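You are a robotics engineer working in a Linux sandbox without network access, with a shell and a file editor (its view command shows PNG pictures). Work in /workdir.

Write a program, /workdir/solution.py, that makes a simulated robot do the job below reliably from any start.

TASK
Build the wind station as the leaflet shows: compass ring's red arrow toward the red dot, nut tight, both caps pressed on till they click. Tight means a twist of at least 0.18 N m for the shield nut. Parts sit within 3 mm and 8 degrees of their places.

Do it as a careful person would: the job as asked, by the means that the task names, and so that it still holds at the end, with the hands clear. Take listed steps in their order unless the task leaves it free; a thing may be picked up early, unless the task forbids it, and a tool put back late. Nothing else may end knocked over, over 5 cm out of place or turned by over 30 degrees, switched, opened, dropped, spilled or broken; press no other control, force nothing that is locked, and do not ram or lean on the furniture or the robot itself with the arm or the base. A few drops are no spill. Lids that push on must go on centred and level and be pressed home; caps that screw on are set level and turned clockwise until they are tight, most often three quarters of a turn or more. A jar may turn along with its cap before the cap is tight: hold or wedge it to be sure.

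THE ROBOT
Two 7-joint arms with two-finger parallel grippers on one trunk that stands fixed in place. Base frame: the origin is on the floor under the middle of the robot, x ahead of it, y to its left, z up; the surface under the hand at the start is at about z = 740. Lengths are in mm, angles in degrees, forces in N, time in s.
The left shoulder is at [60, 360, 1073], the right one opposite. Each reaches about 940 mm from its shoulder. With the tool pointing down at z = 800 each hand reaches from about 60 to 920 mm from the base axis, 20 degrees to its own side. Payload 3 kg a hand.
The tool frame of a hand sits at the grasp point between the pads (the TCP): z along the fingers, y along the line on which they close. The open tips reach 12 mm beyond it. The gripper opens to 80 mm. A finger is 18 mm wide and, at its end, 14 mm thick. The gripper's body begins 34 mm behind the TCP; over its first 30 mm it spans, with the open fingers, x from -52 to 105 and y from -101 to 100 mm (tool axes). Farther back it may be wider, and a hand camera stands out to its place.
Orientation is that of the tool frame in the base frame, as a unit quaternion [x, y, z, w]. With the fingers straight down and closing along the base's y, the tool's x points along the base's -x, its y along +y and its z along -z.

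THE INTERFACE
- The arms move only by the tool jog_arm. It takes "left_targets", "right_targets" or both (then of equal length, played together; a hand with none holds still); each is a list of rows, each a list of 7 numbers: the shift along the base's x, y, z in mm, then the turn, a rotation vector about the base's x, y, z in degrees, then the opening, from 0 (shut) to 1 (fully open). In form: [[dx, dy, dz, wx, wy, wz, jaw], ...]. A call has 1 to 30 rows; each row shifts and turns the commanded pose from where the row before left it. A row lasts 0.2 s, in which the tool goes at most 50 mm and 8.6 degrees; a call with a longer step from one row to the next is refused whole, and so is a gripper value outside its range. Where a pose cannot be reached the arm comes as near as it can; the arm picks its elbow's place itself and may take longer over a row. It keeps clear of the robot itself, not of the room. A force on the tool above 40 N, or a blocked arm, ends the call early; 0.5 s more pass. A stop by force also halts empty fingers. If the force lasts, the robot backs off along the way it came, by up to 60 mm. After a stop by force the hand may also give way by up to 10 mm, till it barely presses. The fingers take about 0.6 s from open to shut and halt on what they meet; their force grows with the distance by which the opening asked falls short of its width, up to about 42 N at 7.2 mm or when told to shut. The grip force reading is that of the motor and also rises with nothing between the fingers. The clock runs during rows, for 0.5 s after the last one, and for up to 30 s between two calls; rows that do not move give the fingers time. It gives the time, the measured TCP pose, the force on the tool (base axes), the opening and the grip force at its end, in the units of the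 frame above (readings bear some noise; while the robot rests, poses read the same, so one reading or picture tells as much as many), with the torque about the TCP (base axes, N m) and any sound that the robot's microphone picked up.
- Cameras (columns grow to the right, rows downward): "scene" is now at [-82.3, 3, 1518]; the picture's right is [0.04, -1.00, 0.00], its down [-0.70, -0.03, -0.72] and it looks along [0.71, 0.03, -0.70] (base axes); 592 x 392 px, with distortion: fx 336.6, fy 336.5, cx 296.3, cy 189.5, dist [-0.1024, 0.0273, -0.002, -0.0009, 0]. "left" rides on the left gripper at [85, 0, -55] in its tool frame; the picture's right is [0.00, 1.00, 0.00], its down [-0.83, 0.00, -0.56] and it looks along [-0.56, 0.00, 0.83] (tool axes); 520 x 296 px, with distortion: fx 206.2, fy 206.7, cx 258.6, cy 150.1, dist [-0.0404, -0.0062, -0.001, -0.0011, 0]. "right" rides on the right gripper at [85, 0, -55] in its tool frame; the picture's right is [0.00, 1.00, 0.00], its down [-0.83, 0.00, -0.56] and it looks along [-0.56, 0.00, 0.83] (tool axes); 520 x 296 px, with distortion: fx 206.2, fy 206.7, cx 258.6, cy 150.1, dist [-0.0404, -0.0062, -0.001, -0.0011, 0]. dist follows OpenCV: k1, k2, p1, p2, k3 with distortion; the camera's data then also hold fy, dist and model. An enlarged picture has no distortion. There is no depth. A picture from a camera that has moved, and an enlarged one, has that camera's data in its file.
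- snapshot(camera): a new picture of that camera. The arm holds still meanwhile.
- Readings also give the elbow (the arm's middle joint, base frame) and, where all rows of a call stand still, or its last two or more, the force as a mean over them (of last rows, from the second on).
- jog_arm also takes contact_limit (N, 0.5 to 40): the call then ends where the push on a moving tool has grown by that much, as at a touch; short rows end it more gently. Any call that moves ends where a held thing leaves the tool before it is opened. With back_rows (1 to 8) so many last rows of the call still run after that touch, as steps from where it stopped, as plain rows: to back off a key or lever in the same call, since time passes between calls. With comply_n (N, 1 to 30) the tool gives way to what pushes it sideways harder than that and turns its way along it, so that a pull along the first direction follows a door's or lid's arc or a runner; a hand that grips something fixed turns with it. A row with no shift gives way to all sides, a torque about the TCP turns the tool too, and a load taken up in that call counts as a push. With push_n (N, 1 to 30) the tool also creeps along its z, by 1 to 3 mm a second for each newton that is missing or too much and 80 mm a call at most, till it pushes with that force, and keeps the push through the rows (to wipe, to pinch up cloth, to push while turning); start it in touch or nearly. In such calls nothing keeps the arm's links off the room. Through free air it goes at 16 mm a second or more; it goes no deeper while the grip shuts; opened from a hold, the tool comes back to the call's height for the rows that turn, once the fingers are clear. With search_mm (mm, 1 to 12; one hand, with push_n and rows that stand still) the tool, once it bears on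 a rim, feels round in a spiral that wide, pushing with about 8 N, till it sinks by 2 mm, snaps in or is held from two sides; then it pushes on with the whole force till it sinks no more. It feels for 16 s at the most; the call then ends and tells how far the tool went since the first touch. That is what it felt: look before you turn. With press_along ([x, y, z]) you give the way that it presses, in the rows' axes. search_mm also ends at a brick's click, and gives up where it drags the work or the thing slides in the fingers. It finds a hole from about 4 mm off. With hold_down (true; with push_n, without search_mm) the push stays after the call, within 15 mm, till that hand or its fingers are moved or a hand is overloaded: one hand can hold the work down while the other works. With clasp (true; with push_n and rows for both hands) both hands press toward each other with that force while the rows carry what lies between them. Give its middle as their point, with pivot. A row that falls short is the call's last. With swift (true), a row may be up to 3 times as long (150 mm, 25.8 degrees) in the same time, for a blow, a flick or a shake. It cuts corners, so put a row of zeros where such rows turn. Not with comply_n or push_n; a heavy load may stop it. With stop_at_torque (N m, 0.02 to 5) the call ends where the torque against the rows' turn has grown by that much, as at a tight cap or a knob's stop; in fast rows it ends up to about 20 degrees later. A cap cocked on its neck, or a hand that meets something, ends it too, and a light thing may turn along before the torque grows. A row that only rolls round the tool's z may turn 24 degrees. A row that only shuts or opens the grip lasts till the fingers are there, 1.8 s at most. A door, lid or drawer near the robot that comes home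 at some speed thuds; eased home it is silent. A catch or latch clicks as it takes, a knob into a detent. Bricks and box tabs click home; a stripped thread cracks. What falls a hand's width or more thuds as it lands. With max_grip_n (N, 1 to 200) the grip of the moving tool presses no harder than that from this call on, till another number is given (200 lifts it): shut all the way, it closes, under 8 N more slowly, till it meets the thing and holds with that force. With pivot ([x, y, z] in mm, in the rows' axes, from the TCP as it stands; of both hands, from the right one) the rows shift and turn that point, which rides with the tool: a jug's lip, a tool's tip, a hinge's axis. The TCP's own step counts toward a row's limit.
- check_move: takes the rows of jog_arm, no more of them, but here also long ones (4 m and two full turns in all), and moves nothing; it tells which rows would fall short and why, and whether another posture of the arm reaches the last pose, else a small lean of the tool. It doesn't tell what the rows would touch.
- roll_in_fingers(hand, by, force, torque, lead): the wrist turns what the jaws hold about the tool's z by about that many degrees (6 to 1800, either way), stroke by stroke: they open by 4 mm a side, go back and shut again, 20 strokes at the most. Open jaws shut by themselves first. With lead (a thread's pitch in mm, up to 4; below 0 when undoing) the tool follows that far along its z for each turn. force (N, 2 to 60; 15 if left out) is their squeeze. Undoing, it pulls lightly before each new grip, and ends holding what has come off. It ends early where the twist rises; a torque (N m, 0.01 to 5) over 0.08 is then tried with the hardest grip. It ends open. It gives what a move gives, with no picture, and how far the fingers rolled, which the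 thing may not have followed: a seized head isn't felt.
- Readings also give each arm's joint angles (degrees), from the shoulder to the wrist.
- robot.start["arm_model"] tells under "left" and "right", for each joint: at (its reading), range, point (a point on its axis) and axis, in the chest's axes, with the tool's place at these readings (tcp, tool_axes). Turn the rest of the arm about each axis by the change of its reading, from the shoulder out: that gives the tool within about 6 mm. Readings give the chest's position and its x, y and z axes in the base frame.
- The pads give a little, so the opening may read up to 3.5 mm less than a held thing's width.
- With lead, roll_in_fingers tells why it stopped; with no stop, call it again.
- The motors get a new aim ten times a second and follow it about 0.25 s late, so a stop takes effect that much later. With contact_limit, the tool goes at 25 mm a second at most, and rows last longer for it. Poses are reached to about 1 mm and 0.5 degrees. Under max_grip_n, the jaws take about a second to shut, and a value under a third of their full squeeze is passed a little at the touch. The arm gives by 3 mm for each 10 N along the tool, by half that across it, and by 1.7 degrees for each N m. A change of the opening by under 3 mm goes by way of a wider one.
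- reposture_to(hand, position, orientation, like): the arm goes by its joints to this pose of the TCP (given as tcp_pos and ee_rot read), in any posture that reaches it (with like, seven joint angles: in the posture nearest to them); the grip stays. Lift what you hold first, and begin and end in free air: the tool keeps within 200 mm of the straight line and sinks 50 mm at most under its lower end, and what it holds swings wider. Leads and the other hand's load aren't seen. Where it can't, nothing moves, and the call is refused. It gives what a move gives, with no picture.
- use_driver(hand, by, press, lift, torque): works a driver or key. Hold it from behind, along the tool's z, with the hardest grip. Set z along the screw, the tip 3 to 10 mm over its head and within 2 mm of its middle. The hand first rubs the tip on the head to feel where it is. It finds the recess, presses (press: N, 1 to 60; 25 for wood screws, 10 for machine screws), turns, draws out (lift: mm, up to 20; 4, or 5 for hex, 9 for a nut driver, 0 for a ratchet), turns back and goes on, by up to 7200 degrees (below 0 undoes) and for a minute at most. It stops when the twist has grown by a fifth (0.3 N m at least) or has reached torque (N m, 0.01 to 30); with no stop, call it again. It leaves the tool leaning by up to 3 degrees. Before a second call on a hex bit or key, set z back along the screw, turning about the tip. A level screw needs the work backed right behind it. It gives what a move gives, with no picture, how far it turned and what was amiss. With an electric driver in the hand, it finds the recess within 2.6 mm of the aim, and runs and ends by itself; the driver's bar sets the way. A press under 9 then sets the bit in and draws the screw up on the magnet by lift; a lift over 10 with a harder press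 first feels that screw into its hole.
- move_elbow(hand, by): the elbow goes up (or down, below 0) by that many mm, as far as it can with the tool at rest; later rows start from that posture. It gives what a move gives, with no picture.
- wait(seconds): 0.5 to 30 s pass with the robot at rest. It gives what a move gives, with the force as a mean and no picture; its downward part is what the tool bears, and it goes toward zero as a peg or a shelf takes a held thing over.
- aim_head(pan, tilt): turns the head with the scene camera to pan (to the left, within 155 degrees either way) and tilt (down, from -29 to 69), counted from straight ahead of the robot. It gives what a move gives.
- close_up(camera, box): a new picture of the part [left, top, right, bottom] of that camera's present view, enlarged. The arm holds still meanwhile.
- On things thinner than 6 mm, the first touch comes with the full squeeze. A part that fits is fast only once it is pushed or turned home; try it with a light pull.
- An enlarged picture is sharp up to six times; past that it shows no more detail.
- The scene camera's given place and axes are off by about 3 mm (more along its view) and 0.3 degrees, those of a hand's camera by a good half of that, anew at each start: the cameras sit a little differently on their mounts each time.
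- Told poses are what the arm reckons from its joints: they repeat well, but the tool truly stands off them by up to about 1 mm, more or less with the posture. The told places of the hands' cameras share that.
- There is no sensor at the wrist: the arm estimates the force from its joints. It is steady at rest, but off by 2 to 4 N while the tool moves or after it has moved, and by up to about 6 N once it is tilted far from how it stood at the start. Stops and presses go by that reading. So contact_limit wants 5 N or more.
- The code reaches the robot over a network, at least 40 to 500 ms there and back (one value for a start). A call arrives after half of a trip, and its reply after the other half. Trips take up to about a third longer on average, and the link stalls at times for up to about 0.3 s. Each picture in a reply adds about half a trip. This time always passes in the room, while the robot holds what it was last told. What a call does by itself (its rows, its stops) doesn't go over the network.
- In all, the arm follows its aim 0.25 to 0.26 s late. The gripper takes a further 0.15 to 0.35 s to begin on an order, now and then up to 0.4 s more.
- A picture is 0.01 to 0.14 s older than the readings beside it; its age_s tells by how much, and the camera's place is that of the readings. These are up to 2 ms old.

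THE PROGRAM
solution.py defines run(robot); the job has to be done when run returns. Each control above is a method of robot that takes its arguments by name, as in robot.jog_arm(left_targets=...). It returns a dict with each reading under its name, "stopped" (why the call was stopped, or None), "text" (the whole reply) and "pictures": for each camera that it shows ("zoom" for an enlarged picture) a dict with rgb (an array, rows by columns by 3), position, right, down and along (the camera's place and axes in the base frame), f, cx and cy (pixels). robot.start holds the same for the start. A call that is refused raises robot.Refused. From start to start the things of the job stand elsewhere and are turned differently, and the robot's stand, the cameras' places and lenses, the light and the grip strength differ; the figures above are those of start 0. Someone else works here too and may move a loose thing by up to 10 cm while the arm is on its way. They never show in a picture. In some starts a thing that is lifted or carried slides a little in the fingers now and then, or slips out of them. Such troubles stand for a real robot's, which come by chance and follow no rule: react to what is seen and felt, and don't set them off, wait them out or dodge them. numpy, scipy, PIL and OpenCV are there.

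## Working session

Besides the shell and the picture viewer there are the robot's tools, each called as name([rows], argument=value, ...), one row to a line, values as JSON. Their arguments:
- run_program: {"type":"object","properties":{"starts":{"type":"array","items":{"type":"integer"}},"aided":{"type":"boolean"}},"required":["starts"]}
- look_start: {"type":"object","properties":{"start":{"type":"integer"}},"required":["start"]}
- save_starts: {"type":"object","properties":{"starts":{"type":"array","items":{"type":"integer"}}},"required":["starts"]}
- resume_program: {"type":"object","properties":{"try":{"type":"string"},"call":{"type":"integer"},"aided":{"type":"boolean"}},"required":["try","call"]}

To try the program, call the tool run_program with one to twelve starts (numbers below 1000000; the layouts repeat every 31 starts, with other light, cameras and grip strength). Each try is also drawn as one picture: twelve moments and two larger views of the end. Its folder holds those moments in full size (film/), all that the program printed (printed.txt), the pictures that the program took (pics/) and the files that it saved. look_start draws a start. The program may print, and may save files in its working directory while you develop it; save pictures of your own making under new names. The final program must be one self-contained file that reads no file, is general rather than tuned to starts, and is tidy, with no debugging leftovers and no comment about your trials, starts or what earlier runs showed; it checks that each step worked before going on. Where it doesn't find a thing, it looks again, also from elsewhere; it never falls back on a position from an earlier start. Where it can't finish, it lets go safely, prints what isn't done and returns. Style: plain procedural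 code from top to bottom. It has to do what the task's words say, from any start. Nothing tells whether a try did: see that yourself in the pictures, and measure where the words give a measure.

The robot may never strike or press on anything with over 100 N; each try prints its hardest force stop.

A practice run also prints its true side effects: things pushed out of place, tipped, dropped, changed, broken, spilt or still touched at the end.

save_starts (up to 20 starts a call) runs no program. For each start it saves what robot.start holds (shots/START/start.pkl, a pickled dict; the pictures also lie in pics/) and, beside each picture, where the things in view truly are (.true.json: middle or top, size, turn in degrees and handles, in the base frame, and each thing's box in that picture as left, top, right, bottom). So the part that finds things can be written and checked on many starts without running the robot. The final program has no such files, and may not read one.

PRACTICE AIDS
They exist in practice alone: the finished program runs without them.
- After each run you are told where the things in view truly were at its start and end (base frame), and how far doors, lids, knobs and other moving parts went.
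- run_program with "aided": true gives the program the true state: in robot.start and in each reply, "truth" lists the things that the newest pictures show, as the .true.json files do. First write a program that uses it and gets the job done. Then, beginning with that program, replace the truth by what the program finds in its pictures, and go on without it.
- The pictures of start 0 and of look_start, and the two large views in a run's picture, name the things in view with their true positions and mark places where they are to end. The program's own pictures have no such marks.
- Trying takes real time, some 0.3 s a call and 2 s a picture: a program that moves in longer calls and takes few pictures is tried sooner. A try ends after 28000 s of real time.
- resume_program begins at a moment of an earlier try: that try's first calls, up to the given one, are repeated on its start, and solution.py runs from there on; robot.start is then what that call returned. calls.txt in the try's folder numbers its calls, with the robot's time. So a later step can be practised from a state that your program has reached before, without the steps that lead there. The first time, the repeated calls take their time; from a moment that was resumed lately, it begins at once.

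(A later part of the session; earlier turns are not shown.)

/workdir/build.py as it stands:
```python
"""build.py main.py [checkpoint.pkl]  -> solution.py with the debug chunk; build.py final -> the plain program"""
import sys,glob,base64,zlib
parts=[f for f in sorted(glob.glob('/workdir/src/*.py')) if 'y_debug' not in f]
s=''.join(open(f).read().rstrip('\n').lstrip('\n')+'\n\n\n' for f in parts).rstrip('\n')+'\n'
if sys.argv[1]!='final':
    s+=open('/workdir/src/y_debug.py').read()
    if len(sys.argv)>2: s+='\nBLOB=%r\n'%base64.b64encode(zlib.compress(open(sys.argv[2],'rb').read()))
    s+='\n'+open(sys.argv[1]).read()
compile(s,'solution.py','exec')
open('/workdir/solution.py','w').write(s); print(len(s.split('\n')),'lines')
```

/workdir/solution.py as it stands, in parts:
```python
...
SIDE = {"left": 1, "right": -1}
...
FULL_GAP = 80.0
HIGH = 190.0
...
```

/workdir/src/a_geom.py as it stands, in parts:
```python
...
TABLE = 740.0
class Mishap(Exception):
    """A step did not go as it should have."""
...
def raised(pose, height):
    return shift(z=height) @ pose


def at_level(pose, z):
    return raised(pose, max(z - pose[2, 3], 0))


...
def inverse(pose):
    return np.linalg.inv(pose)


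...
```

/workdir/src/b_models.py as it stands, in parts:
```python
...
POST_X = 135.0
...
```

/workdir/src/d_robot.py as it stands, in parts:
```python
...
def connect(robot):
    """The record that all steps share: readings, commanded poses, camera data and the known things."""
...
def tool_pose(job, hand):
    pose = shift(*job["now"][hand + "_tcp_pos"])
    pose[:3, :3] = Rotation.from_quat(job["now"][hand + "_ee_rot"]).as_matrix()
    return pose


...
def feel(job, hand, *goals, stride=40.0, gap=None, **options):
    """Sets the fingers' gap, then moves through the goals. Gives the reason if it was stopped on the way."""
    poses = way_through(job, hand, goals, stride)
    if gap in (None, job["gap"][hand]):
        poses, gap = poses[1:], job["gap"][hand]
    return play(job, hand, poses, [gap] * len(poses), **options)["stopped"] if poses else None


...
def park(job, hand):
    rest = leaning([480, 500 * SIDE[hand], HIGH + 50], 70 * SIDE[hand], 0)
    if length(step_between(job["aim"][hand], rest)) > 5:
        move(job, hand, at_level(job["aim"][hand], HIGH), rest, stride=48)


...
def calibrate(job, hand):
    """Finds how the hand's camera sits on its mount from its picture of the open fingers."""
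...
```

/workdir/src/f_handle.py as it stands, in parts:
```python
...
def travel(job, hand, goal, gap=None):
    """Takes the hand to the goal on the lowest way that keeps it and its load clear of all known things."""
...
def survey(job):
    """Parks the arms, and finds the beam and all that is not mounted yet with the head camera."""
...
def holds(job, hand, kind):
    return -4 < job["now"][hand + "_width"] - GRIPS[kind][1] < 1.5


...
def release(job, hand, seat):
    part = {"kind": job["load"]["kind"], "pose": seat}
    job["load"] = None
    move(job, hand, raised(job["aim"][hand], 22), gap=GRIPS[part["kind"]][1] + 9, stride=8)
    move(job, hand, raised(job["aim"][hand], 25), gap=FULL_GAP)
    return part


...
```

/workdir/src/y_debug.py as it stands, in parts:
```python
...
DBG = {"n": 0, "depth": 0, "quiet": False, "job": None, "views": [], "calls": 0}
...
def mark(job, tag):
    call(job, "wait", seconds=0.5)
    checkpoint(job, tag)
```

```bash
cd /workdir && cat src/g_build.py src/y_debug.py
```

```text
# ---------------------------------------------------------------- nut and caps

NUT_START, NUT_HOME = 109.3, 102.0


def tighten(job, hand, nut):
    """Turns the nut down stroke by stroke, till it sits on the roof and stops two strokes running."""
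    stops = 0
    for stroke in range(60):
        if stroke % 6 == 0 or stops:
            change = follow(job, hand, [nut], 2.5, (2, 2, 2, 0, 0, 0))
            displace(without(station(job), nut), shift(*change[:2, 3]))
        height = nut["pose"][2, 3] - job["beam"]["pose"][2, 3]
        if stops >= 2 and height < NUT_HOME + 1.5:
            return
        axis = shift(*nut["pose"][:3, 3])
        arc = [axis @ grip_pose("shield nut", outward(job, hand, axis[:3, 3]) - angle, 34)
               for angle in np.arange(-9, 10) * 8.3]
        arc = [pose for pose in arc if ease(job, hand, pose) > 2]
        move(job, hand, arc[0], gap=38, stride=10)
        settle(job, hand, arc[0], 1.1)
        if play(job, hand, [job["aim"][hand]] + arc[1:], [0] * len(arc), stop_at_torque=0.27)["stopped"]:
            stops += 1
            call(job, "wait", seconds=0.5)
            set_gap(job, hand, 38)
            call(job, "wait", seconds=0.5)
        else:
            stops = 0
    raise Mishap("the nut does not come tight")


def press_cap(job, hand):
    for force in (13, 18, 23):
        if job["heard"]:
            return
        play(job, hand, [job["aim"][hand]] * 6, push_n=force, press_along=[0, 0, -1])
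        job["aim"][hand] = tool_pose(job, hand)
    if not job["heard"]:
        raise Mishap("the cap does not click")


# ---------------------------------------------------------------- hubs and racks

HUB = {"scoop": "rotor hub", "pointer": "vane hub", "tail": "vane hub"}


def on_hub(job, hub):
    return [hub] + [thing for thing in job["mounted"] if HUB.get(thing["kind"]) == hub["kind"]]


def sight_hub(job, hand, hub):
    axis, period = hub["pose"][:3, 3], LOOKS[hub["kind"]][1]
    azimuth = outward(job, hand, axis)
    travel(job, hand, leaning(axis + carried(turn(z=azimuth), [-40, 0, 85]), azimuth, 28), FULL_GAP)
    follow(job, hand, on_hub(job, hub), 3, (2, 2, 0, 0, 0, 5), range(-period // 2, period // 2, 5))


def turn_hub(job, hand, hub, yaw, within):
    """Turns a hub to the yaw by straddling the socket on the robot's side and leading it round."""
    period = LOOKS[hub["kind"]][1]
    for _ in range(6):
        axis, by = hub["pose"][:3, 3], wrapped(yaw - yaw_of(hub["pose"]))
        if abs(by) < within:
            return
        azimuth, best = outward(job, hand, axis), 180 - np.clip(by / 2, -30, 30)
        first = best + wrapped(yaw_of(hub["pose"]) - azimuth - best, period)
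        last = np.clip(first + by, 72, 288)
        arc = [leaning(axis + carried(turn(z=azimuth + angle), [27, 0, 22]), azimuth, 14) @ turn(z=-angle)
               for angle in np.linspace(first, last, int(abs(last - first) / 7) + 2)]
        travel(job, hand, raised(arc[0], 32), 32)
        move(job, hand, arc[0], stride=5, contact_limit=9)
        play(job, hand, arc + arc[-1:] * 2, [19.5] * (len(arc) + 2))
        move(job, hand, raised(arc[-1], 65), gap=32, stride=15)
        displace(on_hub(job, hub), about(axis, last - first))
        follow(job, hand, on_hub(job, hub), 3, (2, 2, 0, 0, 0, 5), range(-period // 2, period // 2, 5))
    raise Mishap(f"the {hub['kind']} does not stay where it is turned")


def free_socket(job, hand, hub, kind):
    """The seat of an empty socket that faces away from the arm; the hub is turned if none does."""
    options = []
    for angle in range(0, 360, LOOKS[hub["kind"]][1]):
        socket = turn(z=angle) @ shift(SOCKET_X, 0, SOCKET_Z)
        seat = hub["pose"] @ socket
        if all(length(seat[:2, 3] - thing["pose"][:2, 3]) > 10 for thing in on_hub(job, hub)):
            if ease(job, hand, seat @ grip_pose(kind, 0)) > 8:
                return seat
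            options.append((wrapped(outward(job, hand, seat[:3, 3]) + 10 * SIDE[hand] - yaw_of(seat)), socket))
    by, socket = min(options, key=lambda option: abs(option[0]))
    turn_hub(job, hand, hub, yaw_of(hub["pose"]) + by, 15)
    return hub["pose"] @ socket


def in_rack(job, rack):
    """The parts that stand in the rack, nearest first."""
    spots = [(carried(inverse(rack["pose"]), thing["pose"][:3, 3]), thing) for thing in job["things"]
             if HOLDER.get(thing["kind"]) == rack["kind"]]
    return [thing for (x, y, z), thing in sorted(spots, key=lambda entry: entry[0][0])
            if abs(x) < MODELS[rack["kind"]]["high"][0] and abs(y) < 8 and z > 25]


def rack_grip(hand, rack, head, lean):
    """The tool in a rack's frame, one finger on its near end and one behind the head at x = head; and their gap."""
    end = -MODELS[rack["kind"]]["high"][0]
    span, sine, cosine = head + 6.4 - end, np.sin(np.radians(lean)), np.cos(np.radians(lean))
    drop = (span * sine + 7) / cosine
    gap = span * cosine + drop * sine
    return leaning([end, 0, 41 - drop], 0, lean) @ shift(gap / 2, 0, -12) @ turn(z=-90 * SIDE[hand]), gap


def plan_slide(job, hand, rack):
    """The least slide that brings a rack's parts in reach: the grip, its gap, and the rack at each end of the line."""
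    parts, start = in_rack(job, rack), rack["pose"]
    bodies = obstacles(job, rack, *parts)
    head = carried(inverse(start), parts[0]["pose"][:3, 3])[0]
    grips = [rack_grip(hand, rack, head, lean) for lean in (10, 15, 20, 25, 30)]
    for aside, twist in ((0, 0), (12, 0), (12, 6), (24, 0), (24, 6), (24, 12), (30, 18)):
        home = start @ shift(y=aside * SIDE[hand]) @ turn(z=-twist * SIDE[hand])
        for grip, gap in [entry for entry in grips if min(ease(job, hand, pose @ entry[0]) for pose in (start, home)) > 4][:1]:
            for way in range(0, 320, 15):
                near = home @ shift(-way)
                change = near @ inverse(start)
                moving = as_bodies([rack] + parts, change)
                if clearance(moving + hand_bodies(near @ grip, gap + 12), bodies) < 6:
                    break
                if all(merit(job, hand, change @ upright(part["pose"]) @ grip_pose(part["kind"], 0), 27, bodies) > 6.5
                       for part in parts[::-1]):
                    return grip, gap, home, near
    raise Mishap(f"the {rack['kind']} cannot be slid into reach")


def come_to_rack(job, hand, rack, grip, gap):
    travel(job, hand, raised(rack["pose"] @ grip, 70), FULL_GAP)
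    follow(job, hand, [rack] + in_rack(job, rack), 10, (5, 5, 0, 0, 0, 5), range(-8, 9, 2))
    move(job, hand, raised(rack["pose"] @ grip, 35), gap=gap + 12)
    move(job, hand, rack["pose"] @ grip, stride=5, contact_limit=9)


def leave_rack(job, hand, rack, grip, gap, pose):
    group = [rack] + in_rack(job, rack)
    displace(group, pose @ inverse(rack["pose"]))
    move(job, hand, raised(job["aim"][hand], 70), gap=gap + 12, stride=15)
    follow(job, hand, group, 18, (5, 5, 0, 0, 0, 5), range(-14, 15, 2))


def fetch_rack(job, hand, rack):
    """Slides a rack nearer if the hand cannot take all its parts where it stands."""
    rack["pose"] = rack["pose"] @ turn(z=180 * (abs(yaw_of(rack["pose"])) > 90))
    parts = in_rack(job, rack)
    bodies = obstacles(job, rack, *parts)
    if all(merit(job, hand, upright(part["pose"]) @ grip_pose(part["kind"], 0), 27, bodies) > 2 for part in parts):
        return
    grip, gap, home, near = plan_slide(job, hand, rack)
    come_to_rack(job, hand, rack, grip, gap)
    job["homes"][rack["kind"]] = grip, gap, home
    move(job, hand, home @ grip, near @ grip, gap=gap - 3, stride=10)
    leave_rack(job, hand, rack, grip, gap, near)


def return_rack(job, hand, kind):
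    """Pushes a rack back to where it was fetched from."""
    if kind in job["homes"]:
        rack, = of_kind(job["things"], kind)
        grip, gap, home = job["homes"][kind]
        come_to_rack(job, hand, rack, grip, gap)
        move(job, hand, home @ grip, gap=gap, stride=10)
        leave_rack(job, hand, rack, grip, gap, home)
        print("RACK", step_between(home, rack["pose"]).round(1))


# ---------------------------------------------------------------- the leaflet

# For each kind: the height of its seat over the table, and by how much it is higher when it meets its pin or socket.
SEATS = {"shield plate": (25, 86), "shield roof": (79, 32), "shield nut": (NUT_START, 6.7), "compass ring": (38, 28),
         "bearing": (66, 42), "rotor hub": (73, 35), "vane hub": (73, 35), "cap": (98, 10)}
PLATE_PITCH = 18.0


def mount(job, hand, kind, post):
    hub = None
    if kind in HUB:
        hub, = of_kind(job["mounted"], HUB[kind])
        for rack in of_kind(job["things"], HOLDER[kind]):
            fetch_rack(job, hand, rack)
        seat, entry = free_socket(job, hand, hub, kind), PEG
    else:
        below = PLATE_PITCH * len(of_kind(job["mounted"], kind)) * (kind == "shield plate")
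        seat = job["beam"]["pose"] @ shift(post, 0, SEATS[kind][0] + below) @ turn(z=-90)
        entry = SEATS[kind][1] - below
    parts = sorted(of_kind(job["things"], kind), key=lambda part: length(part["pose"][:3, 3] - job["shoulder"][hand]))
    hand, part, grip, seat = choose_grip(job, [hand] if post else [hand, OTHER[hand]], parts, seat)
    pick(job, hand, part, grip)
    seat, goal = line_up(job, hand, seat, 70 if kind == "compass ring" else entry, hub)
    job["heard"] = []
    lower(job, hand, raised(goal, 3 * (kind == "cap")), entry - 3 * (kind == "cap"))
    if kind == "cap":
        press_cap(job, hand)
    part = release(job, hand, seat)
    if not is_seated(job, hand, part):
        print("NOT SEATED", kind)
    job["mounted"].append(part)
    if kind in HUB.values():
        follow(job, hand, [part], 2, (1, 1, 0, 0, 0, 5), range(-30, 31, 5))


def align_hub(job, hand, kind, yaw, period):
    hub, = of_kind(job["mounted"], kind)
    arm = on_hub(job, hub)[1]
    by = wrapped(yaw_of(job["beam"]["pose"]) + yaw - yaw_of(arm["pose"]), period)
    turn_hub(job, hand, hub, yaw_of(hub["pose"]) + by, 3)


# ---------------------------------------------------------------- development only
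import pickle, time, base64, zlib
from PIL import Image
DBG = {"n": 0, "depth": 0, "quiet": False, "job": None, "views": [], "calls": 0}


def P(pose):
    r = Rotation.from_matrix(pose[:3, :3]).as_euler("ZYX", degrees=True)
    return "[%.2f %.2f %.2f | y%.1f p%.1f r%.1f]" % (*pose[:3, 3], *r)


def name_of(model):
    return next((k for k, m in MODELS.items() if m is model), "other")


def overlay(model, pose, view, support, guess):
    im = np.ascontiguousarray(view["rgb"].clip(0, 255).astype(np.uint8))
    DBG["n"] += 1
    DBG["views"].append({"n": DBG["n"], "rgb": im.copy(), "pose": view["pose"], "f": view["f"], "centre": view["centre"],
                         "fit": pose, "guess": guess, "kind": name_of(model), "tool": view.get("tool"),
                         "screens": [(name_of(m), m["high"], p) for m, p in view["screens"]]})
    for u, v in outline(model, pose, view)[1].round().astype(int):
        im[v, u] = (255, 0, 255); im[v, u + 1] = (255, 255, 0)
    cv2.putText(im, "%d %s %.2f" % (DBG["n"], name_of(model), support), (3, im.shape[0] - 6), 0, 0.5, (255, 255, 0), 1, cv2.LINE_AA)
    Image.fromarray(im).save("f%03d.jpg" % DBG["n"], quality=88)
    print("   FIT %d %s %.2f %s d=%s" % (DBG["n"], name_of(model), support, P(pose), step_between(guess, pose).round(2).tolist()))


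def watched(inner, first):
    def outer(model, poses, view, *a, **k):
        DBG["depth"] += 1
        try:
            fit = inner(model, poses, view, *a, **k)
        finally:
            DBG["depth"] -= 1
        for v in view if isinstance(view, list) else [view]:
            if DBG["depth"] == 0 and "tint" not in v:
                overlay(model, fit[0], v, fit[1], first(poses))
        return fit
    return outer


search = watched(search, lambda poses: poses[len(poses) // 2])
refine = watched(refine, lambda pose: pose)
plain_call, plain_stock = call, take_stock


def call(job, control, **arguments):
    DBG["job"] = job
    reply = plain_call(job, control, **arguments)
    hands = [h for h in SIDE if h + "_targets" in arguments or arguments.get("hand") == h] or [DBG.get("hand", "right")]
    DBG["hand"] = h = hands[0]
    n = job["now"]
    extra = {k: v for k, v in arguments.items() if "targets" not in k}
    print(" %6.1f %s %s %s F%s T%s w%.1f g%.0f q%s %s %s" % (n["clock"], h[0], control[:3], n[h + "_tcp_pos"], n[h + "_force"], n[h + "_wrist_torque"],
          n[h + "_width"], n[h + "_grip_force"], np.round(n[h + "_joint angles"]).astype(int).tolist(), extra or "", (reply["stopped"] or "")[:75]))
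    for line in reply["text"].split("\n"):
        if line and not line.startswith(("left_", "right_", "chest", "head", "clock", "truth", "left joints", "right joints", "stopped in")):
            print("        >>", line[:260])
    return reply


def take_stock(view, *a, **k):
    things = plain_stock(view, *a, **k)
    im = np.ascontiguousarray(view["rgb"].clip(0, 255).astype(np.uint8))
    for t in things:
        for u, v in outline(MODELS[t["kind"]], t["pose"], view)[1].round().astype(int):
            im[v, u] = (255, 0, 255); im[v, u + 1] = (255, 255, 0)
    DBG["n"] += 1
    Image.fromarray(im).save("s%03d.jpg" % DBG["n"], quality=88)
    print("   STOCK", DBG["n"], len(things), [(t["kind"], t["pose"][:2, 3].round().tolist(), round(float(t.get("score", 0)), 2)) for t in things])
    return things


def checkpoint(job, tag):
    state = {k: v for k, v in job.items() if k not in ("robot", "now")}
    pickle.dump(state, open("ck_%s.pkl" % tag, "wb"))
    pickle.dump(DBG["views"], open("views.pkl", "wb"))
    print("CHECKPOINT", tag, "clock", job["now"]["clock"])


def restored(robot, blob):
    job = pickle.loads(zlib.decompress(base64.b64decode(blob)))
    job.update(robot=robot, now=dict(robot.start))
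    call(job, "wait", seconds=0.5)
    return job


plain_choose, plain_lower, plain_seated, plain_slide = choose_grip, lower, is_seated, plan_slide


def choose_grip(job, *a):
    hand, part, grip, seat = plain_choose(job, *a)
    print("PLAN", hand, part["kind"], P(part["pose"] @ grip), P(seat @ grip))
    return hand, part, grip, seat


def lower(job, hand, goal, entry):
    print("GOAL", P(goal))
    try:
        plain_lower(job, hand, goal, entry)
    finally:
        print("PART", P(inverse(job["beam"]["pose"]) @ tool_pose(job, hand) @ job["load"]["held"]))


def plan_slide(job, hand, rack):
    r = plain_slide(job, hand, rack)
    print("DRAG", P(rack["pose"]), P(r[2]), P(r[3]), P(r[0]), r[1])
    return r


def mark(job, tag):
    call(job, "wait", seconds=0.5)
    checkpoint(job, tag)
```

View /workdir/start0/pics/000_scene.png

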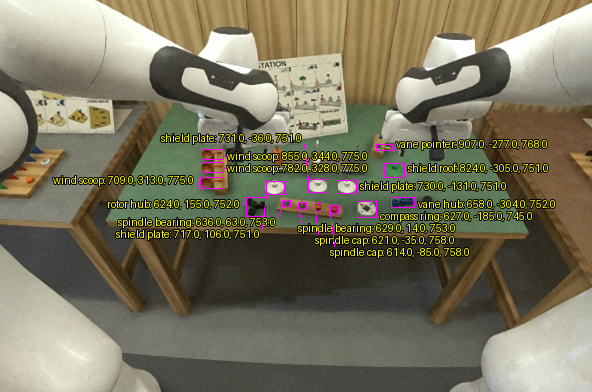

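```bash
cd /workdir && nproc && ls runs runs/* | head -120 && cat lg.sh ed.py mont.py vw.py d12.py
```

```text
2
runs:
002_start0
003_start0
004_start0
005_start0
007_start0
008_start1
008_start10
008_start3
008_start35
008_start5
008_start7
009_start0
010_start0
011_start0
012_start0
013_start0
013_start10

runs/002_start0:
pics

runs/003_start0:
calls.txt
film
film.png
pics
printed.txt
solution.py

runs/004_start0:
calls.txt
film
film.png
log.pkl
pics
printed.txt
solution.py

runs/005_start0:
calls.txt
film
film.png
log.pkl
pics
printed.txt
solution.py

runs/007_start0:
calls.txt
film
film.png
log.pkl
pics
printed.txt
solution.py

runs/008_start1:
calls.txt
film
film.png
log.pkl
pics
printed.txt
solution.py

runs/008_start10:
calls.txt
film
film.png
log.pkl
pics
printed.txt
solution.py

runs/008_start3:
calls.txt
film
film.png
log.pkl
pics
printed.txt
solution.py

runs/008_start35:
calls.txt
film
film.png
log.pkl
pics
printed.txt
solution.py

runs/008_start5:
calls.txt
film
film.png
log.pkl
pics
printed.txt
solution.py

runs/008_start7:
calls.txt
film
film.png
log.pkl
pics
printed.txt
solution.py

runs/009_start0:
calls.txt
ck_end.pkl
ck_ready.pkl
f001.jpg
f002.jpg
f004.jpg
f005.jpg
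f006.jpg
#!/bin/bash
# lg.sh dir pattern
grep -a "${2:-PLAN\|PART\|SEEN\|FIT\|contact\|push\|>>\|CHECK\|TURN\|DRAG\|GOAL\|Error}" runs/$1/printed.txt | sed "s/ q\[[^]]*\]//; s/ T\[[^]]*\]//; s/stopped in row \([0-9]*\) ([a-z]* hand): the force on the tool changed.*/STOP\1/; s/'//g; s/, /,/g; s/^ *//" | cut -c1-${3:-170}
import re
def sub(p,*pairs):
    p='/workdir/src/'+p; s=open(p).read()
    for a,b in zip(pairs[::2],pairs[1::2]):
        assert s.count(a)==1,(p,a,s.count(a)); s=s.replace(a,b)
    open(p,'w').write(s)
def put(name,text):
    """replaces the top-level function of this name, wherever it is"""
    import glob
    for p in sorted(glob.glob('/workdir/src/[a-x]_*.py')):
        s=open(p).read(); m=re.search(r'^def %s\(.*?(?=^\n\n\S|\Z)'%name,s,re.S|re.M)
        if m:
            t=text.strip('\n')+'\n' if text.strip() else ''
            open(p,'w').write(re.sub(r'\n{4,}','\n\n\n',s[:m.start()]+t+s[m.end():])); return
    raise KeyError(name)
import sys
from PIL import Image, ImageDraw
def mont(files, cols, out='/tmp/m.png', scale=1.0, label=True):
    ims=[Image.open(f).convert('RGB') for f in files]
    if scale!=1: ims=[i.resize((int(i.width*scale),int(i.height*scale)),Image.LANCZOS) for i in ims]
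    w=max(i.width for i in ims);h=max(i.height for i in ims)
    rows=(len(ims)+cols-1)//cols
    W=Image.new('RGB',(w*cols,h*rows))
    for k,i in enumerate(ims):
        if label: ImageDraw.Draw(i).text((2,2),files[k].split('/')[-1],fill=(255,255,0))
        W.paste(i,(w*(k%cols),h*(k//cols)))
    W.save(out)
if __name__=='__main__':
    mont(sys.argv[3:],int(sys.argv[1]),scale=float(sys.argv[2]))
from dims import *
def views(run):
    out={}
    for r in pickle.load(open(f'runs/{run}/views.pkl','rb')):
        v=as_view({'rgb':r['rgb'],'f':r['f'],'cx':r['centre'][0],'cy':r['centre'][1]},r['pose'],
                  [(MODELS[k] if k in MODELS else finger_shape(2*(h[1]-25.5)),p) for k,h,p in r['screens']])
        v.update(fit=r['fit'],guess=r['guess'],kind=r['kind'],tool=r['tool']); out[r['n']]=v
    return out
def P(pose):
    r = Rotation.from_matrix(pose[:3, :3]).as_euler("ZYX", degrees=True)
    return "[%.2f %.2f %.2f | y%.1f p%.1f r%.1f]" % (*pose[:3, 3], *r)
from vw import *
import time
for f in 'd_robot e_survey f_handle g_build'.split(): exec(open('src/%s.py'%f).read())
class R: pass
def fake(s):
    r=R(); r.start=pickle.load(open(f'shots/{s%31}/start.pkl','rb')); job=connect(r)
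    if s==0:
        ck=pickle.load(open('runs/013_start0/ck_ready.pkl','rb')); job['beam']=ck['beam']; job['things']=ck['things']; return job
    LL=pickle.load(open(f'runs/008_start{s}/log.pkl','rb')); v=joined([as_view(p,camera_pose(p)) for p in LL[:3]])
    T,q=find_beam(v); job['beam']={'kind':'beam','pose':T}; B=as_bodies(station(job))
    job['things']=take_stock(v,[k for k in KIT for _ in range(KIT[k])],B)+take_stock(v,('tray','scoop rack','vane rack'),B); return job
for s in (0,1,3,5,7,10,35):
    job=fake(s); t0=time.time(); o=[]
    for hand,kind,post in [('right','shield plate',0)]*3+[('right','shield roof',0),('right','shield nut',0),('right','compass ring',135),('right','bearing',135),('left','bearing',-135),('left','rotor hub',-135),('right','vane hub',135),('right','cap',135),('left','cap',-135)]:
        below = PLATE_PITCH * len(of_kind(job["mounted"], kind)) * (kind == "shield plate")
        seat = job["beam"]["pose"] @ shift(post, 0, SEATS[kind][0] + below) @ turn(z=-90)
        part = sorted(of_kind(job["things"], kind), key=lambda part: length(part["pose"][:3, 3] - job["shoulder"][hand]))[0]
        v,g,seat=plan_grip(job,hand,part,seat,GRIPS[kind][2][0]); o.append('%s %.1f (%.0f,%.0f)'%(kind[-5:],v,yaw_of(part['pose']@g),yaw_of(seat@g)))
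        job['things']=without(job['things'],part); job['mounted'].append({'kind':kind,'pose':seat})
    print(s,len(job['things']),'; '.join(o))
    for hand,k in (('left','scoop rack'),('right','vane rack')):
        rack,=of_kind(job['things'],k); rack["pose"] = rack["pose"] @ turn(z=180 * (abs(yaw_of(rack["pose"])) > 90))
        try:
            g,gap,home,near=plan_slide(job,hand,rack); print('    ',k,P(rack['pose']),step_between(rack['pose'],home)[[0,1,5]].round(),near[:2,3].round(),round(180-tilt_of(g)),round(gap,1),'start clear',round(merit(job,hand,rack['pose']@g,gap+12,obstacles(job)),1))
        except Mishap as e: print('    ',e)
    print('    ',round(time.time()-t0,1))
```

```bash
cd /workdir && ls runs/002_start0/pics runs/003_start0/pics runs/004_start0/pics pics | head -100; ls runs/013_start10 runs/013_start0 | head -80
```

```text
pics:

runs/002_start0/pics:
000_left.json
000_left.png
000_right.json
000_right.png
000_scene.json
000_scene.png

runs/003_start0/pics:
000_left.json
000_left.png
000_right.json
000_right.png
000_scene.json
000_scene.png
004_scene.json
004_scene.png
005_zoom.json
005_zoom.png
006_zoom.json
006_zoom.png
007_zoom.json
007_zoom.png
008_zoom.json
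008_zoom.png
009_zoom.json
009_zoom.png
010_zoom.json
010_zoom.png
011_zoom.json
011_zoom.png
012_zoom.json
012_zoom.png
013_zoom.json
013_zoom.png

runs/004_start0/pics:
000_left.json
000_left.png
000_right.json
000_right.png
000_scene.json
000_scene.png
031_left.json
031_left.png
033_zoom.json
033_zoom.png
035_zoom.json
035_zoom.png
038_zoom.json
038_zoom.png
041_zoom.json
041_zoom.png
043_zoom.json
043_zoom.png
045_zoom.json
045_zoom.png
049_zoom.json
049_zoom.png
052_zoom.json
052_zoom.png
054_zoom.json
054_zoom.png
runs/013_start0:
calls.txt
ck_cap.pkl
ck_end.pkl
ck_ready.pkl
f001.jpg
f002.jpg
f004.jpg
f005.jpg
f006.jpg
f007.jpg
f008.jpg
f009.jpg
f010.jpg
f011.jpg
f012.jpg
f013.jpg
f014.jpg
f015.jpg
f016.jpg
f017.jpg
f018.jpg
f019.jpg
f020.jpg
f021.jpg
f022.jpg
f023.jpg
f024.jpg
f025.jpg
f026.jpg
f027.jpg
f028.jpg
f029.jpg
f030.jpg
f031.jpg
f032.jpg
f033.jpg
film
film.png
pics
printed.txt
s003.jpg
solution.py
views.pkl

runs/013_start10:
calls.txt
ck_end.pkl
ck_ready.pkl
f001.jpg
f002.jpg
f004.jpg
f005.jpg
f006.jpg
f007.jpg
film
film.png
pics
printed.txt
s003.jpg
solution.py
views.pkl
```

```bash
cd /workdir && python3 mont.py 3 1.0 runs/003_start0/pics/0{05,06,07,08,09,10,11,12,13}_zoom.png
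```

```text
(no output)
```

View /tmp/m.png

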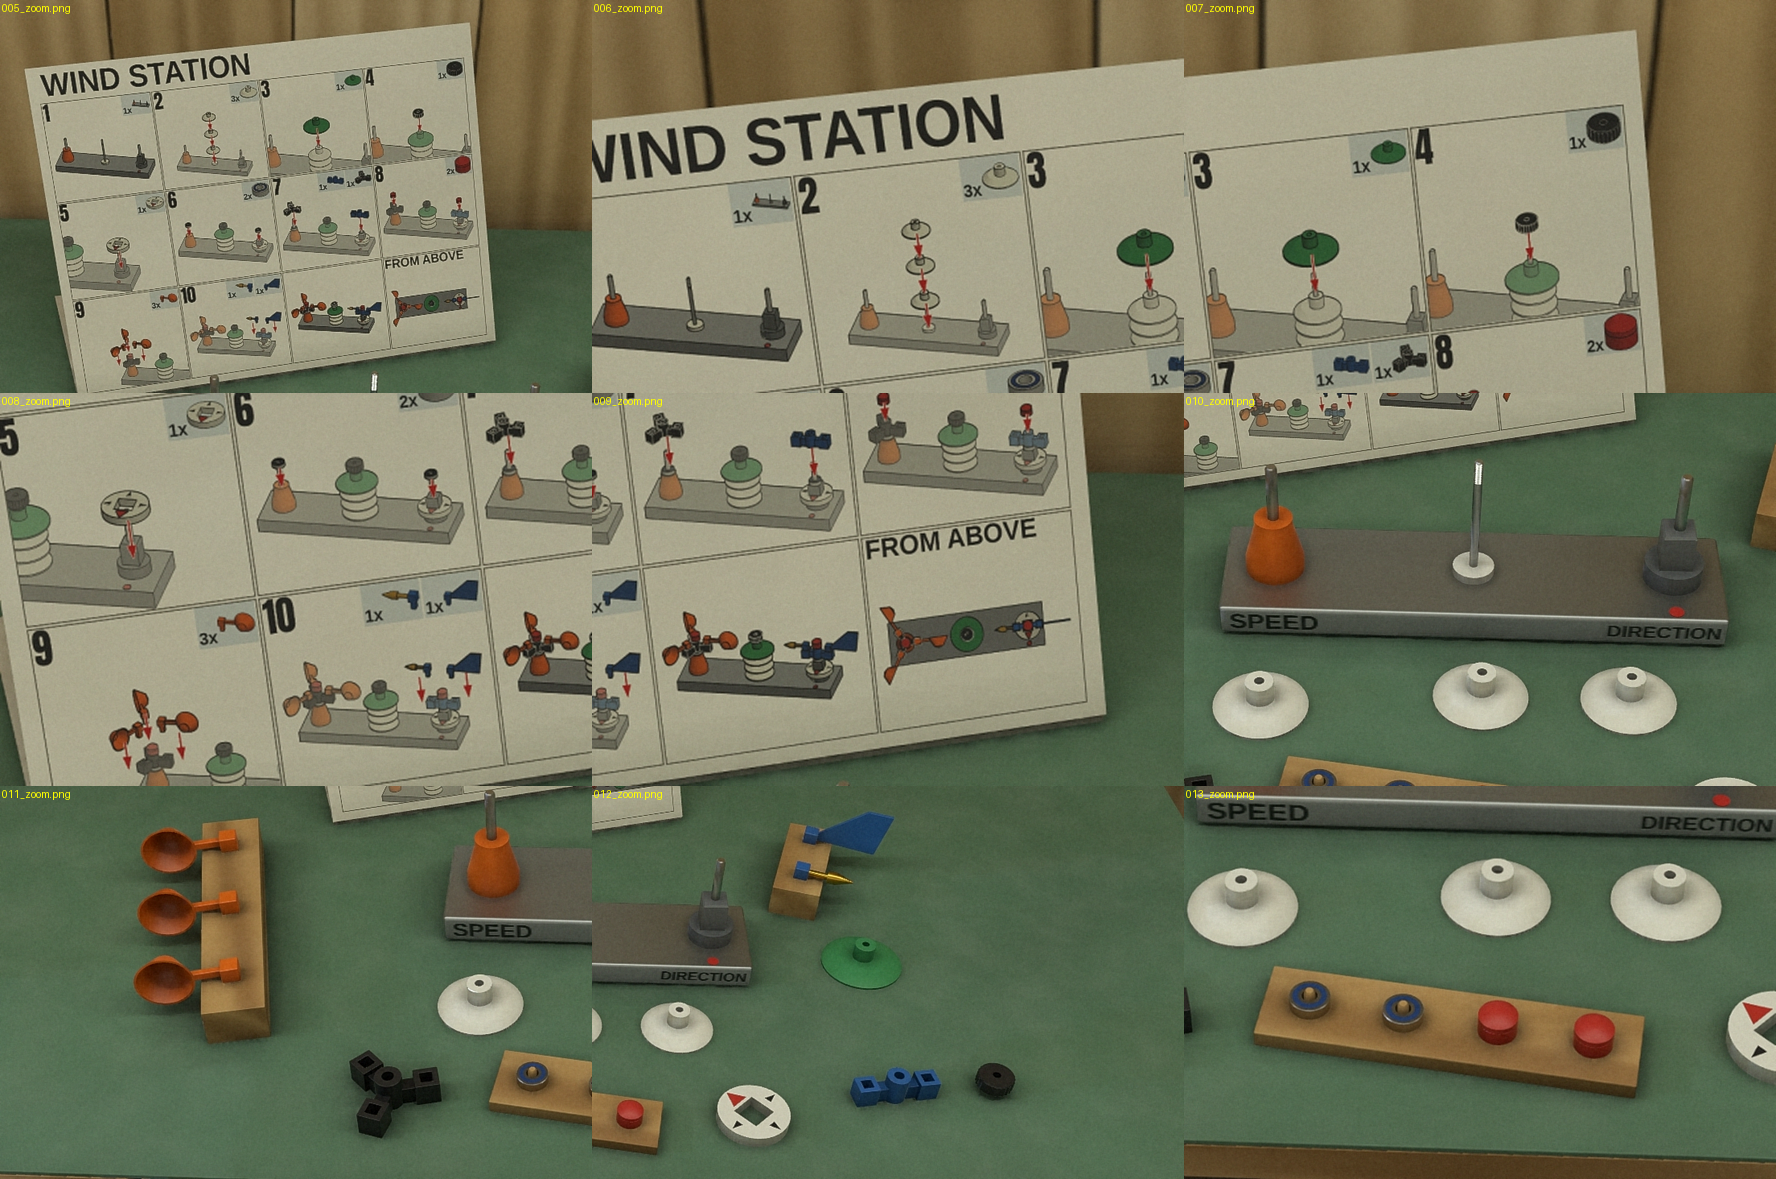

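```bash
cd /workdir && ls -l --time-style=full-iso runs/008_*/printed.txt runs/008_*/solution.py runs/013_*/printed.txt runs/013_*/solution.py runs/013_*/f001.jpg | awk '{print $7,$9}'; tail -3 runs/013_start0/calls.txt | cut -c1-200; tail -3 runs/013_start10/calls.txt | cut -c1-200; cat e.py
```

```text
14:55:08.183308390 runs/008_start1/printed.txt
14:54:59.130212844 runs/008_start1/solution.py
14:54:25.841272498 runs/008_start10/printed.txt
14:54:16.718703007 runs/008_start10/solution.py
14:54:22.855471130 runs/008_start3/printed.txt
14:54:15.026991657 runs/008_start3/solution.py
14:55:00.557492743 runs/008_start35/printed.txt
14:54:52.303849828 runs/008_start35/solution.py
14:54:26.169523910 runs/008_start5/printed.txt
14:54:16.570843282 runs/008_start5/solution.py
14:54:23.367453961 runs/008_start7/printed.txt
14:54:14.069335769 runs/008_start7/solution.py
16:14:33.545575780 runs/013_start0/f001.jpg
16:21:08.379076652 runs/013_start0/printed.txt
16:14:22.929385287 runs/013_start0/solution.py
16:14:35.449359941 runs/013_start10/f001.jpg
16:15:35.891609881 runs/013_start10/printed.txt
16:14:25.144591492 runs/013_start10/solution.py
153 260.8 s close_up
154 264.4 s jog_arm
155 265.9 s wait
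18 37.8 s jog_arm
19 37.9 s close_up
20 39.1 s wait
def about(point, angle):
    return shift(*point) @ turn(z=angle) @ shift(*-np.asarray(point))

def inspect(job, hand, part):
    model = MODELS[part["kind"]]
    view = close_up(job, hand, carried(part["pose"], model["corners"]), 6)
    view["screens"] += bodies(job, part)[:1 + len(job["mounted"])]
    turns = (-8, -4, 0, 4, 8) if LOOKS[part["kind"]][1] else (0,)
    poses = [nudged(part["pose"], [0, 0, z, 0, 0, a]) for a in turns for z in (-2, 0, 3)]
    pose, s = search(model, poses, view, 2, (1, 1, 3, 1, 1, 5 * (len(turns) > 1)))
    print("SEEN", part["kind"], P(inverse(job["beam"]["pose"]) @ pose), round(s, 2))
    if "hub" in part["kind"]:
        part["pose"] = nudged(part["pose"], [0, 0, 0, 0, 0, wrapped(yaw_of(pose) - yaw_of(part["pose"]))])

def lower(job, hand, goal, entry, held):
    settle(job, hand, raised(goal, entry + 2), (4, 0, 0, 0))
    print("GOAL", P(goal))
    r = move(job, hand, raised(job["aim"][hand], -9), stride=1.2, contact_limit=6)
    print("PART", P(inverse(job["beam"]["pose"]) @ tool_pose(job, hand) @ held))
    if r["stopped"] and tool_pose(job, hand)[2, 3] > goal[2, 3] + entry - 3:
        r = play(job, hand, [job["aim"][hand]] * 3, search_mm=2, push_n=6, press_along=[0, 0, -1])
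        job["aim"][hand] = tool_pose(job, hand)
        print("PART", P(inverse(job["beam"]["pose"]) @ tool_pose(job, hand) @ held))
    for _ in range(3):
        rest = job["aim"][hand][2, 3] - goal[2, 3]
        if rest < 1:
            break
        r = move(job, hand, raised(job["aim"][hand], -rest), stride=3, contact_limit=8)
        print("PART", P(inverse(job["beam"]["pose"]) @ tool_pose(job, hand) @ held))

def try_mount(job, hand, kind, local, entry, key=lambda t: t["pose"][1, 3], release=True, first=None):
    part = min((t for t in job["things"] if t["kind"] == kind), key=key)
    seat = job["beam"]["pose"] @ local
    value, grip, seat = plan_grip(job, hand, part, seat)
    print("PLAN", kind, round(value, 1), P(part["pose"] @ grip), P(seat @ grip))
    held = pick(job, hand, part, grip)
    move(job, hand, at_level(job["aim"][hand], 900))
    seat, goal, held = bring(job, hand, part, seat, held, first or entry)
    if first:
        move(job, hand, raised(goal, entry + 8), stride=10)
    lower(job, hand, goal, entry, held)
    if kind == "cap":
        set_gap(job, hand, 0, max_grip_n=200)
        for n in (12, 18, 24, 30):
            r = play(job, hand, [job["aim"][hand]] * 6, push_n=n, press_along=[0, 0, -1])
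            job["aim"][hand] = tool_pose(job, hand)
            print("PART", P(inverse(job["beam"]["pose"]) @ tool_pose(job, hand) @ held), [k for k in r if k not in job["robot"].start])
            if "click" in r["text"]:
                break
    feel_held(job, hand, kind, held)
    part["pose"] = seat
    job["mounted"].append(part)
    job["held"] = held
    if release:
        set_gap(job, hand, GRIPS[kind][1] + 10)
        move(job, hand, raised(job["aim"][hand], 45), gap=75)
        inspect(job, hand, part)
    return part

def sight_hub(job, hand, hub, turns):
    model = MODELS[hub["kind"]]
    view = close_up(job, hand, carried(hub["pose"], circle(35, 14)), 2)
    view["screens"] += bodies(job, hub)[:len(job["mounted"])]
    if job.get("load"):
        view["screens"].append((MODELS[job["load"][0]], view["tool"] @ job["load"][1]))
    pose, s = search(model, [hub["pose"] @ turn(z=a) for a in turns], view, 2, (1, 1, 0, 0, 0, 5))
    change = pose @ inverse(hub["pose"])
    spin(job, hub, change)
    return change

def spin(job, hub, change):
    for t in job["mounted"]:
        if t is hub or t.get("hub") == hub["kind"]:
            t["pose"] = change @ t["pose"]

def look_at_hub(job, hand, hub):
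    spot = hub["pose"][:3, 3]
    out = outward(job, hand, spot)
    travel(job, hand, leaning(spot + carried(turn(z=out), [-40, 0, 85]), out, 28), FULL_GAP)
    sight_hub(job, hand, hub, np.arange(-60, 61, 5))

def turn_hub(job, hand, hub, by):
    axis, period = hub["pose"][:3, 3], LOOKS[hub["kind"]][1]
    out = outward(job, hand, axis)
    while abs(by) > 1:
        first = 180 - np.sign(by) * 40 + wrapped(yaw_of(hub["pose"]) - out - 180 + np.sign(by) * 40, period)
        last = np.clip(first + by, 75, 285)
        poses = [leaning(axis + carried(turn(z=out + a), [27, 0, 23]), out, 14) @ turn(z=-a)
                 for a in np.linspace(first, last, int(abs(last - first) / 7) + 2)]
        others = [b for b, t in zip(bodies(job), [job["beam"]] + job["mounted"]) if t is not hub and t.get("hub") != hub["kind"]]
        print("TURN", first, last, [round(clearance(hand_bodies(p, 20), others)) for p in poses], clearance(hand_bodies(poses[0], 28), bodies(job)), [round(spare_reach(job, hand, p)) for p in poses])
        travel(job, hand, raised(poses[0], 30), 30, level=160)
        move(job, hand, poses[0], stride=6, contact_limit=8)
        set_gap(job, hand, 20)
        play(job, hand, poses + poses[-1:] * 2)
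        set_gap(job, hand, 30)
        move(job, hand, raised(poses[-1], 60))
        spin(job, hub, about(axis, last - first))
        sight_hub(job, hand, hub, np.arange(-30, 31, 5))
        by -= last - first

def drag(job, hand, rack, way):
    half = MODELS[rack["kind"]]["high"][0]
    grip = leaning([-half + 6, 0, 12], 0, 28) @ shift(*-PINCH)
    travel(job, hand, raised(rack["pose"] @ grip, 80), FULL_GAP)
    before = rack["pose"]
    locate(job, hand, rack, 10)
    print("DRAG", merit(job, hand, rack["pose"] @ grip, 58, bodies(job, rack)))
    move(job, hand, raised(rack["pose"] @ grip, 40), gap=58)
    settle(job, hand, rack["pose"] @ grip, (0,))
    set_gap(job, hand, 0, max_grip_n=30)
    move(job, hand, shift(*way) @ job["aim"][hand], stride=12)
    set_gap(job, hand, 58)
    move(job, hand, raised(job["aim"][hand], 80))
    change = shift(*way) @ rack["pose"] @ inverse(before)
    rack["pose"] = change @ before
    for t in job["things"]:
        if HOLDER.get(t["kind"]) == rack["kind"]:
            t["pose"] = change @ t["pose"]

def try_arm(job, hand, kind, hub):
    part = min((t for t in job["things"] if t["kind"] == kind), key=lambda t: t["pose"][0, 3])
    period = LOOKS[hub["kind"]][1]
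    out = outward(job, hand, hub["pose"][:3, 3])
    seat = hub["pose"] @ turn(z=period * round(wrapped(out - yaw_of(hub["pose"])) / period)) @ shift(SOCKET_X, 0, SOCKET_Z)
    value, grip, seat = plan_grip(job, hand, part, seat)
    print("PLAN", kind, round(value, 1), P(part["pose"] @ grip), P(seat @ grip))
    held = pick(job, hand, part, grip)
    over = raised(tool_for(seat, held), 34)
    travel(job, hand, shift(*carried(turn(z=yaw_of(seat)), [-15, -30, 0])) @ over, level=170)
    held, _ = feel_held(job, hand, kind, held)
    job["load"] = kind, held
    seat = sight_hub(job, hand, hub, (-6, -3, 0, 3, 6)) @ seat
    job["load"] = None
    goal = tool_for(seat, held)
    move(job, hand, raised(goal, 34))
    lower(job, hand, goal, PEG, held)
    feel_held(job, hand, kind, held)
    part.update(pose=seat, hub=hub["kind"])
    job["mounted"].append(part)
    set_gap(job, hand, 24)
    move(job, hand, raised(job["aim"][hand], 55), gap=75)
    inspect(job, hand, part)

def thing(job, kind):
    return next(t for t in job["things"] + job["mounted"] if t["kind"] == kind)

def mark(job, tag):
    call(job, "wait", seconds=0.5); checkpoint(job, tag)

def right_side(job):
    h = "right"
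    try_mount(job, h, "compass ring", shift(POST_X, 0, 38.5) @ turn(z=-90), 26.5, first=70)
    try_mount(job, h, "bearing", shift(POST_X, 0, 65), 43)
    hub = try_mount(job, h, "vane hub", shift(POST_X, 0, 72), 36)
    try_mount(job, h, "cap", shift(POST_X, 0, 96), 12)
    mark(job, "cap")
    drag(job, h, thing(job, "vane rack"), [-150, 0, 0])
    try_arm(job, h, "pointer", hub)
    turn_hub(job, h, hub, 180)
    try_arm(job, h, "tail", hub)

def left_side(job):
    h = "left"
    try_mount(job, h, "bearing", shift(-POST_X, 0, 65), 43)
    hub = try_mount(job, h, "rotor hub", shift(-POST_X, 0, 72), 36)
    try_mount(job, h, "cap", shift(-POST_X, 0, 96), 12)
    mark(job, "cap")
    drag(job, h, thing(job, "scoop rack"), [-70, 0, 0])
    try_arm(job, h, "scoop", hub)
    turn_hub(job, h, hub, 120)
    try_arm(job, h, "scoop", hub)
def run(robot):
    job = connect(robot)
    try:
        for hand in SIDE:
            calibrate(job, hand)
        survey(job)
        measure_beam(job)
        mark(job, "ready")
        (right_side if abs(robot.start["left_tcp_pos"][0] - 543.3) < 0.2 else left_side)(job)
    finally:
        mark(job, "end")
```

```bash
cd /workdir && cat > src/h_run.py <<'EOF'
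# ---------------------------------------------------------------- the whole job

def recover(job):
    """Gets the hands clear, lays down what is still held, and looks at everything anew."""
    for hand in SIDE:
        job["aim"][hand] = tool_pose(job, hand)
    load = job["load"]
    if load and holds(job, load["hand"], load["kind"]):
        hand, goal = load["hand"], load["pose"] @ inverse(load["held"])
        feel(job, hand, at_level(job["aim"][hand], TABLE + 150), stride=8)
        travel(job, hand, raised(goal, 25))
        feel(job, hand, goal, stride=3, contact_limit=8)
        release(job, hand, load["pose"])
    job["load"] = None
    for hand in SIDE:
        feel(job, hand, at_level(job["aim"][hand], HIGH), gap=min(job["now"][hand + "_width"] + 12, FULL_GAP), stride=15)
    survey(job)


def attempt(job, action, *arguments):
    for _ in range(3):
        try:
            return action(job, *arguments)
        except (Mishap, job["robot"].Refused) as trouble:
            print("Trouble:", trouble)
            recover(job)
    raise Mishap("too many troubles")


def run(robot):
    job = connect(robot)
    for hand in SIDE:
        calibrate(job, hand)
    survey(job)
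    for kind in ("shield plate",) * 3 + ("shield roof", "shield nut"):
        attempt(job, mount, "right", kind, 0)
    attempt(job, tighten, "right", job["mounted"][-1])
    attempt(job, mount, "right", "compass ring", POST_X)
    attempt(job, mount, "right", "bearing", POST_X)
    attempt(job, mount, "left", "bearing", -POST_X)
    attempt(job, mount, "left", "rotor hub", -POST_X)
    attempt(job, mount, "right", "vane hub", POST_X)
    attempt(job, mount, "right", "cap", POST_X)
    attempt(job, mount, "left", "cap", -POST_X)
    for _ in range(3):
        attempt(job, mount, "left", "scoop", -POST_X)
    attempt(job, return_rack, "left", "scoop rack")
    attempt(job, align_hub, "left", "rotor hub", 0, 120)
    for kind in ("pointer", "tail"):
        attempt(job, mount, "right", kind, POST_X)
    attempt(job, return_rack, "right", "vane rack")
    attempt(job, align_hub, "right", "vane hub", 180, 360)
    for hand in SIDE:
        park(job, hand)
EOF
cat >> src/y_debug.py <<'EOF'


plain_attempt, plain_run, plain_recover = attempt, run, recover


def attempt(job, action, *arguments):
    DBG["step"] = DBG.get("step", 0) + 1
    mark(job, "%02d" % DBG["step"])
    print("STEP", DBG["step"], action.__name__, [a for a in arguments if not isinstance(a, dict)])
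    return plain_attempt(job, action, *arguments)


def recover(job):
    import sys
    DBG.setdefault("troubles", []).append((DBG["step"], str(sys.exc_info()[1])[:70]))
    mark(job, "t%d" % len(DBG["troubles"]))
    return plain_recover(job)


def run(robot):
    try:
        plain_run(robot)
    finally:
        mark(DBG["job"], "end")
        print(" " * 1500, "\nTROUBLES", DBG.get("troubles"), "step", DBG.get("step"))
EOF
echo "" > e0.py; python3 build.py e0.py
```

```text
1428 lines
```

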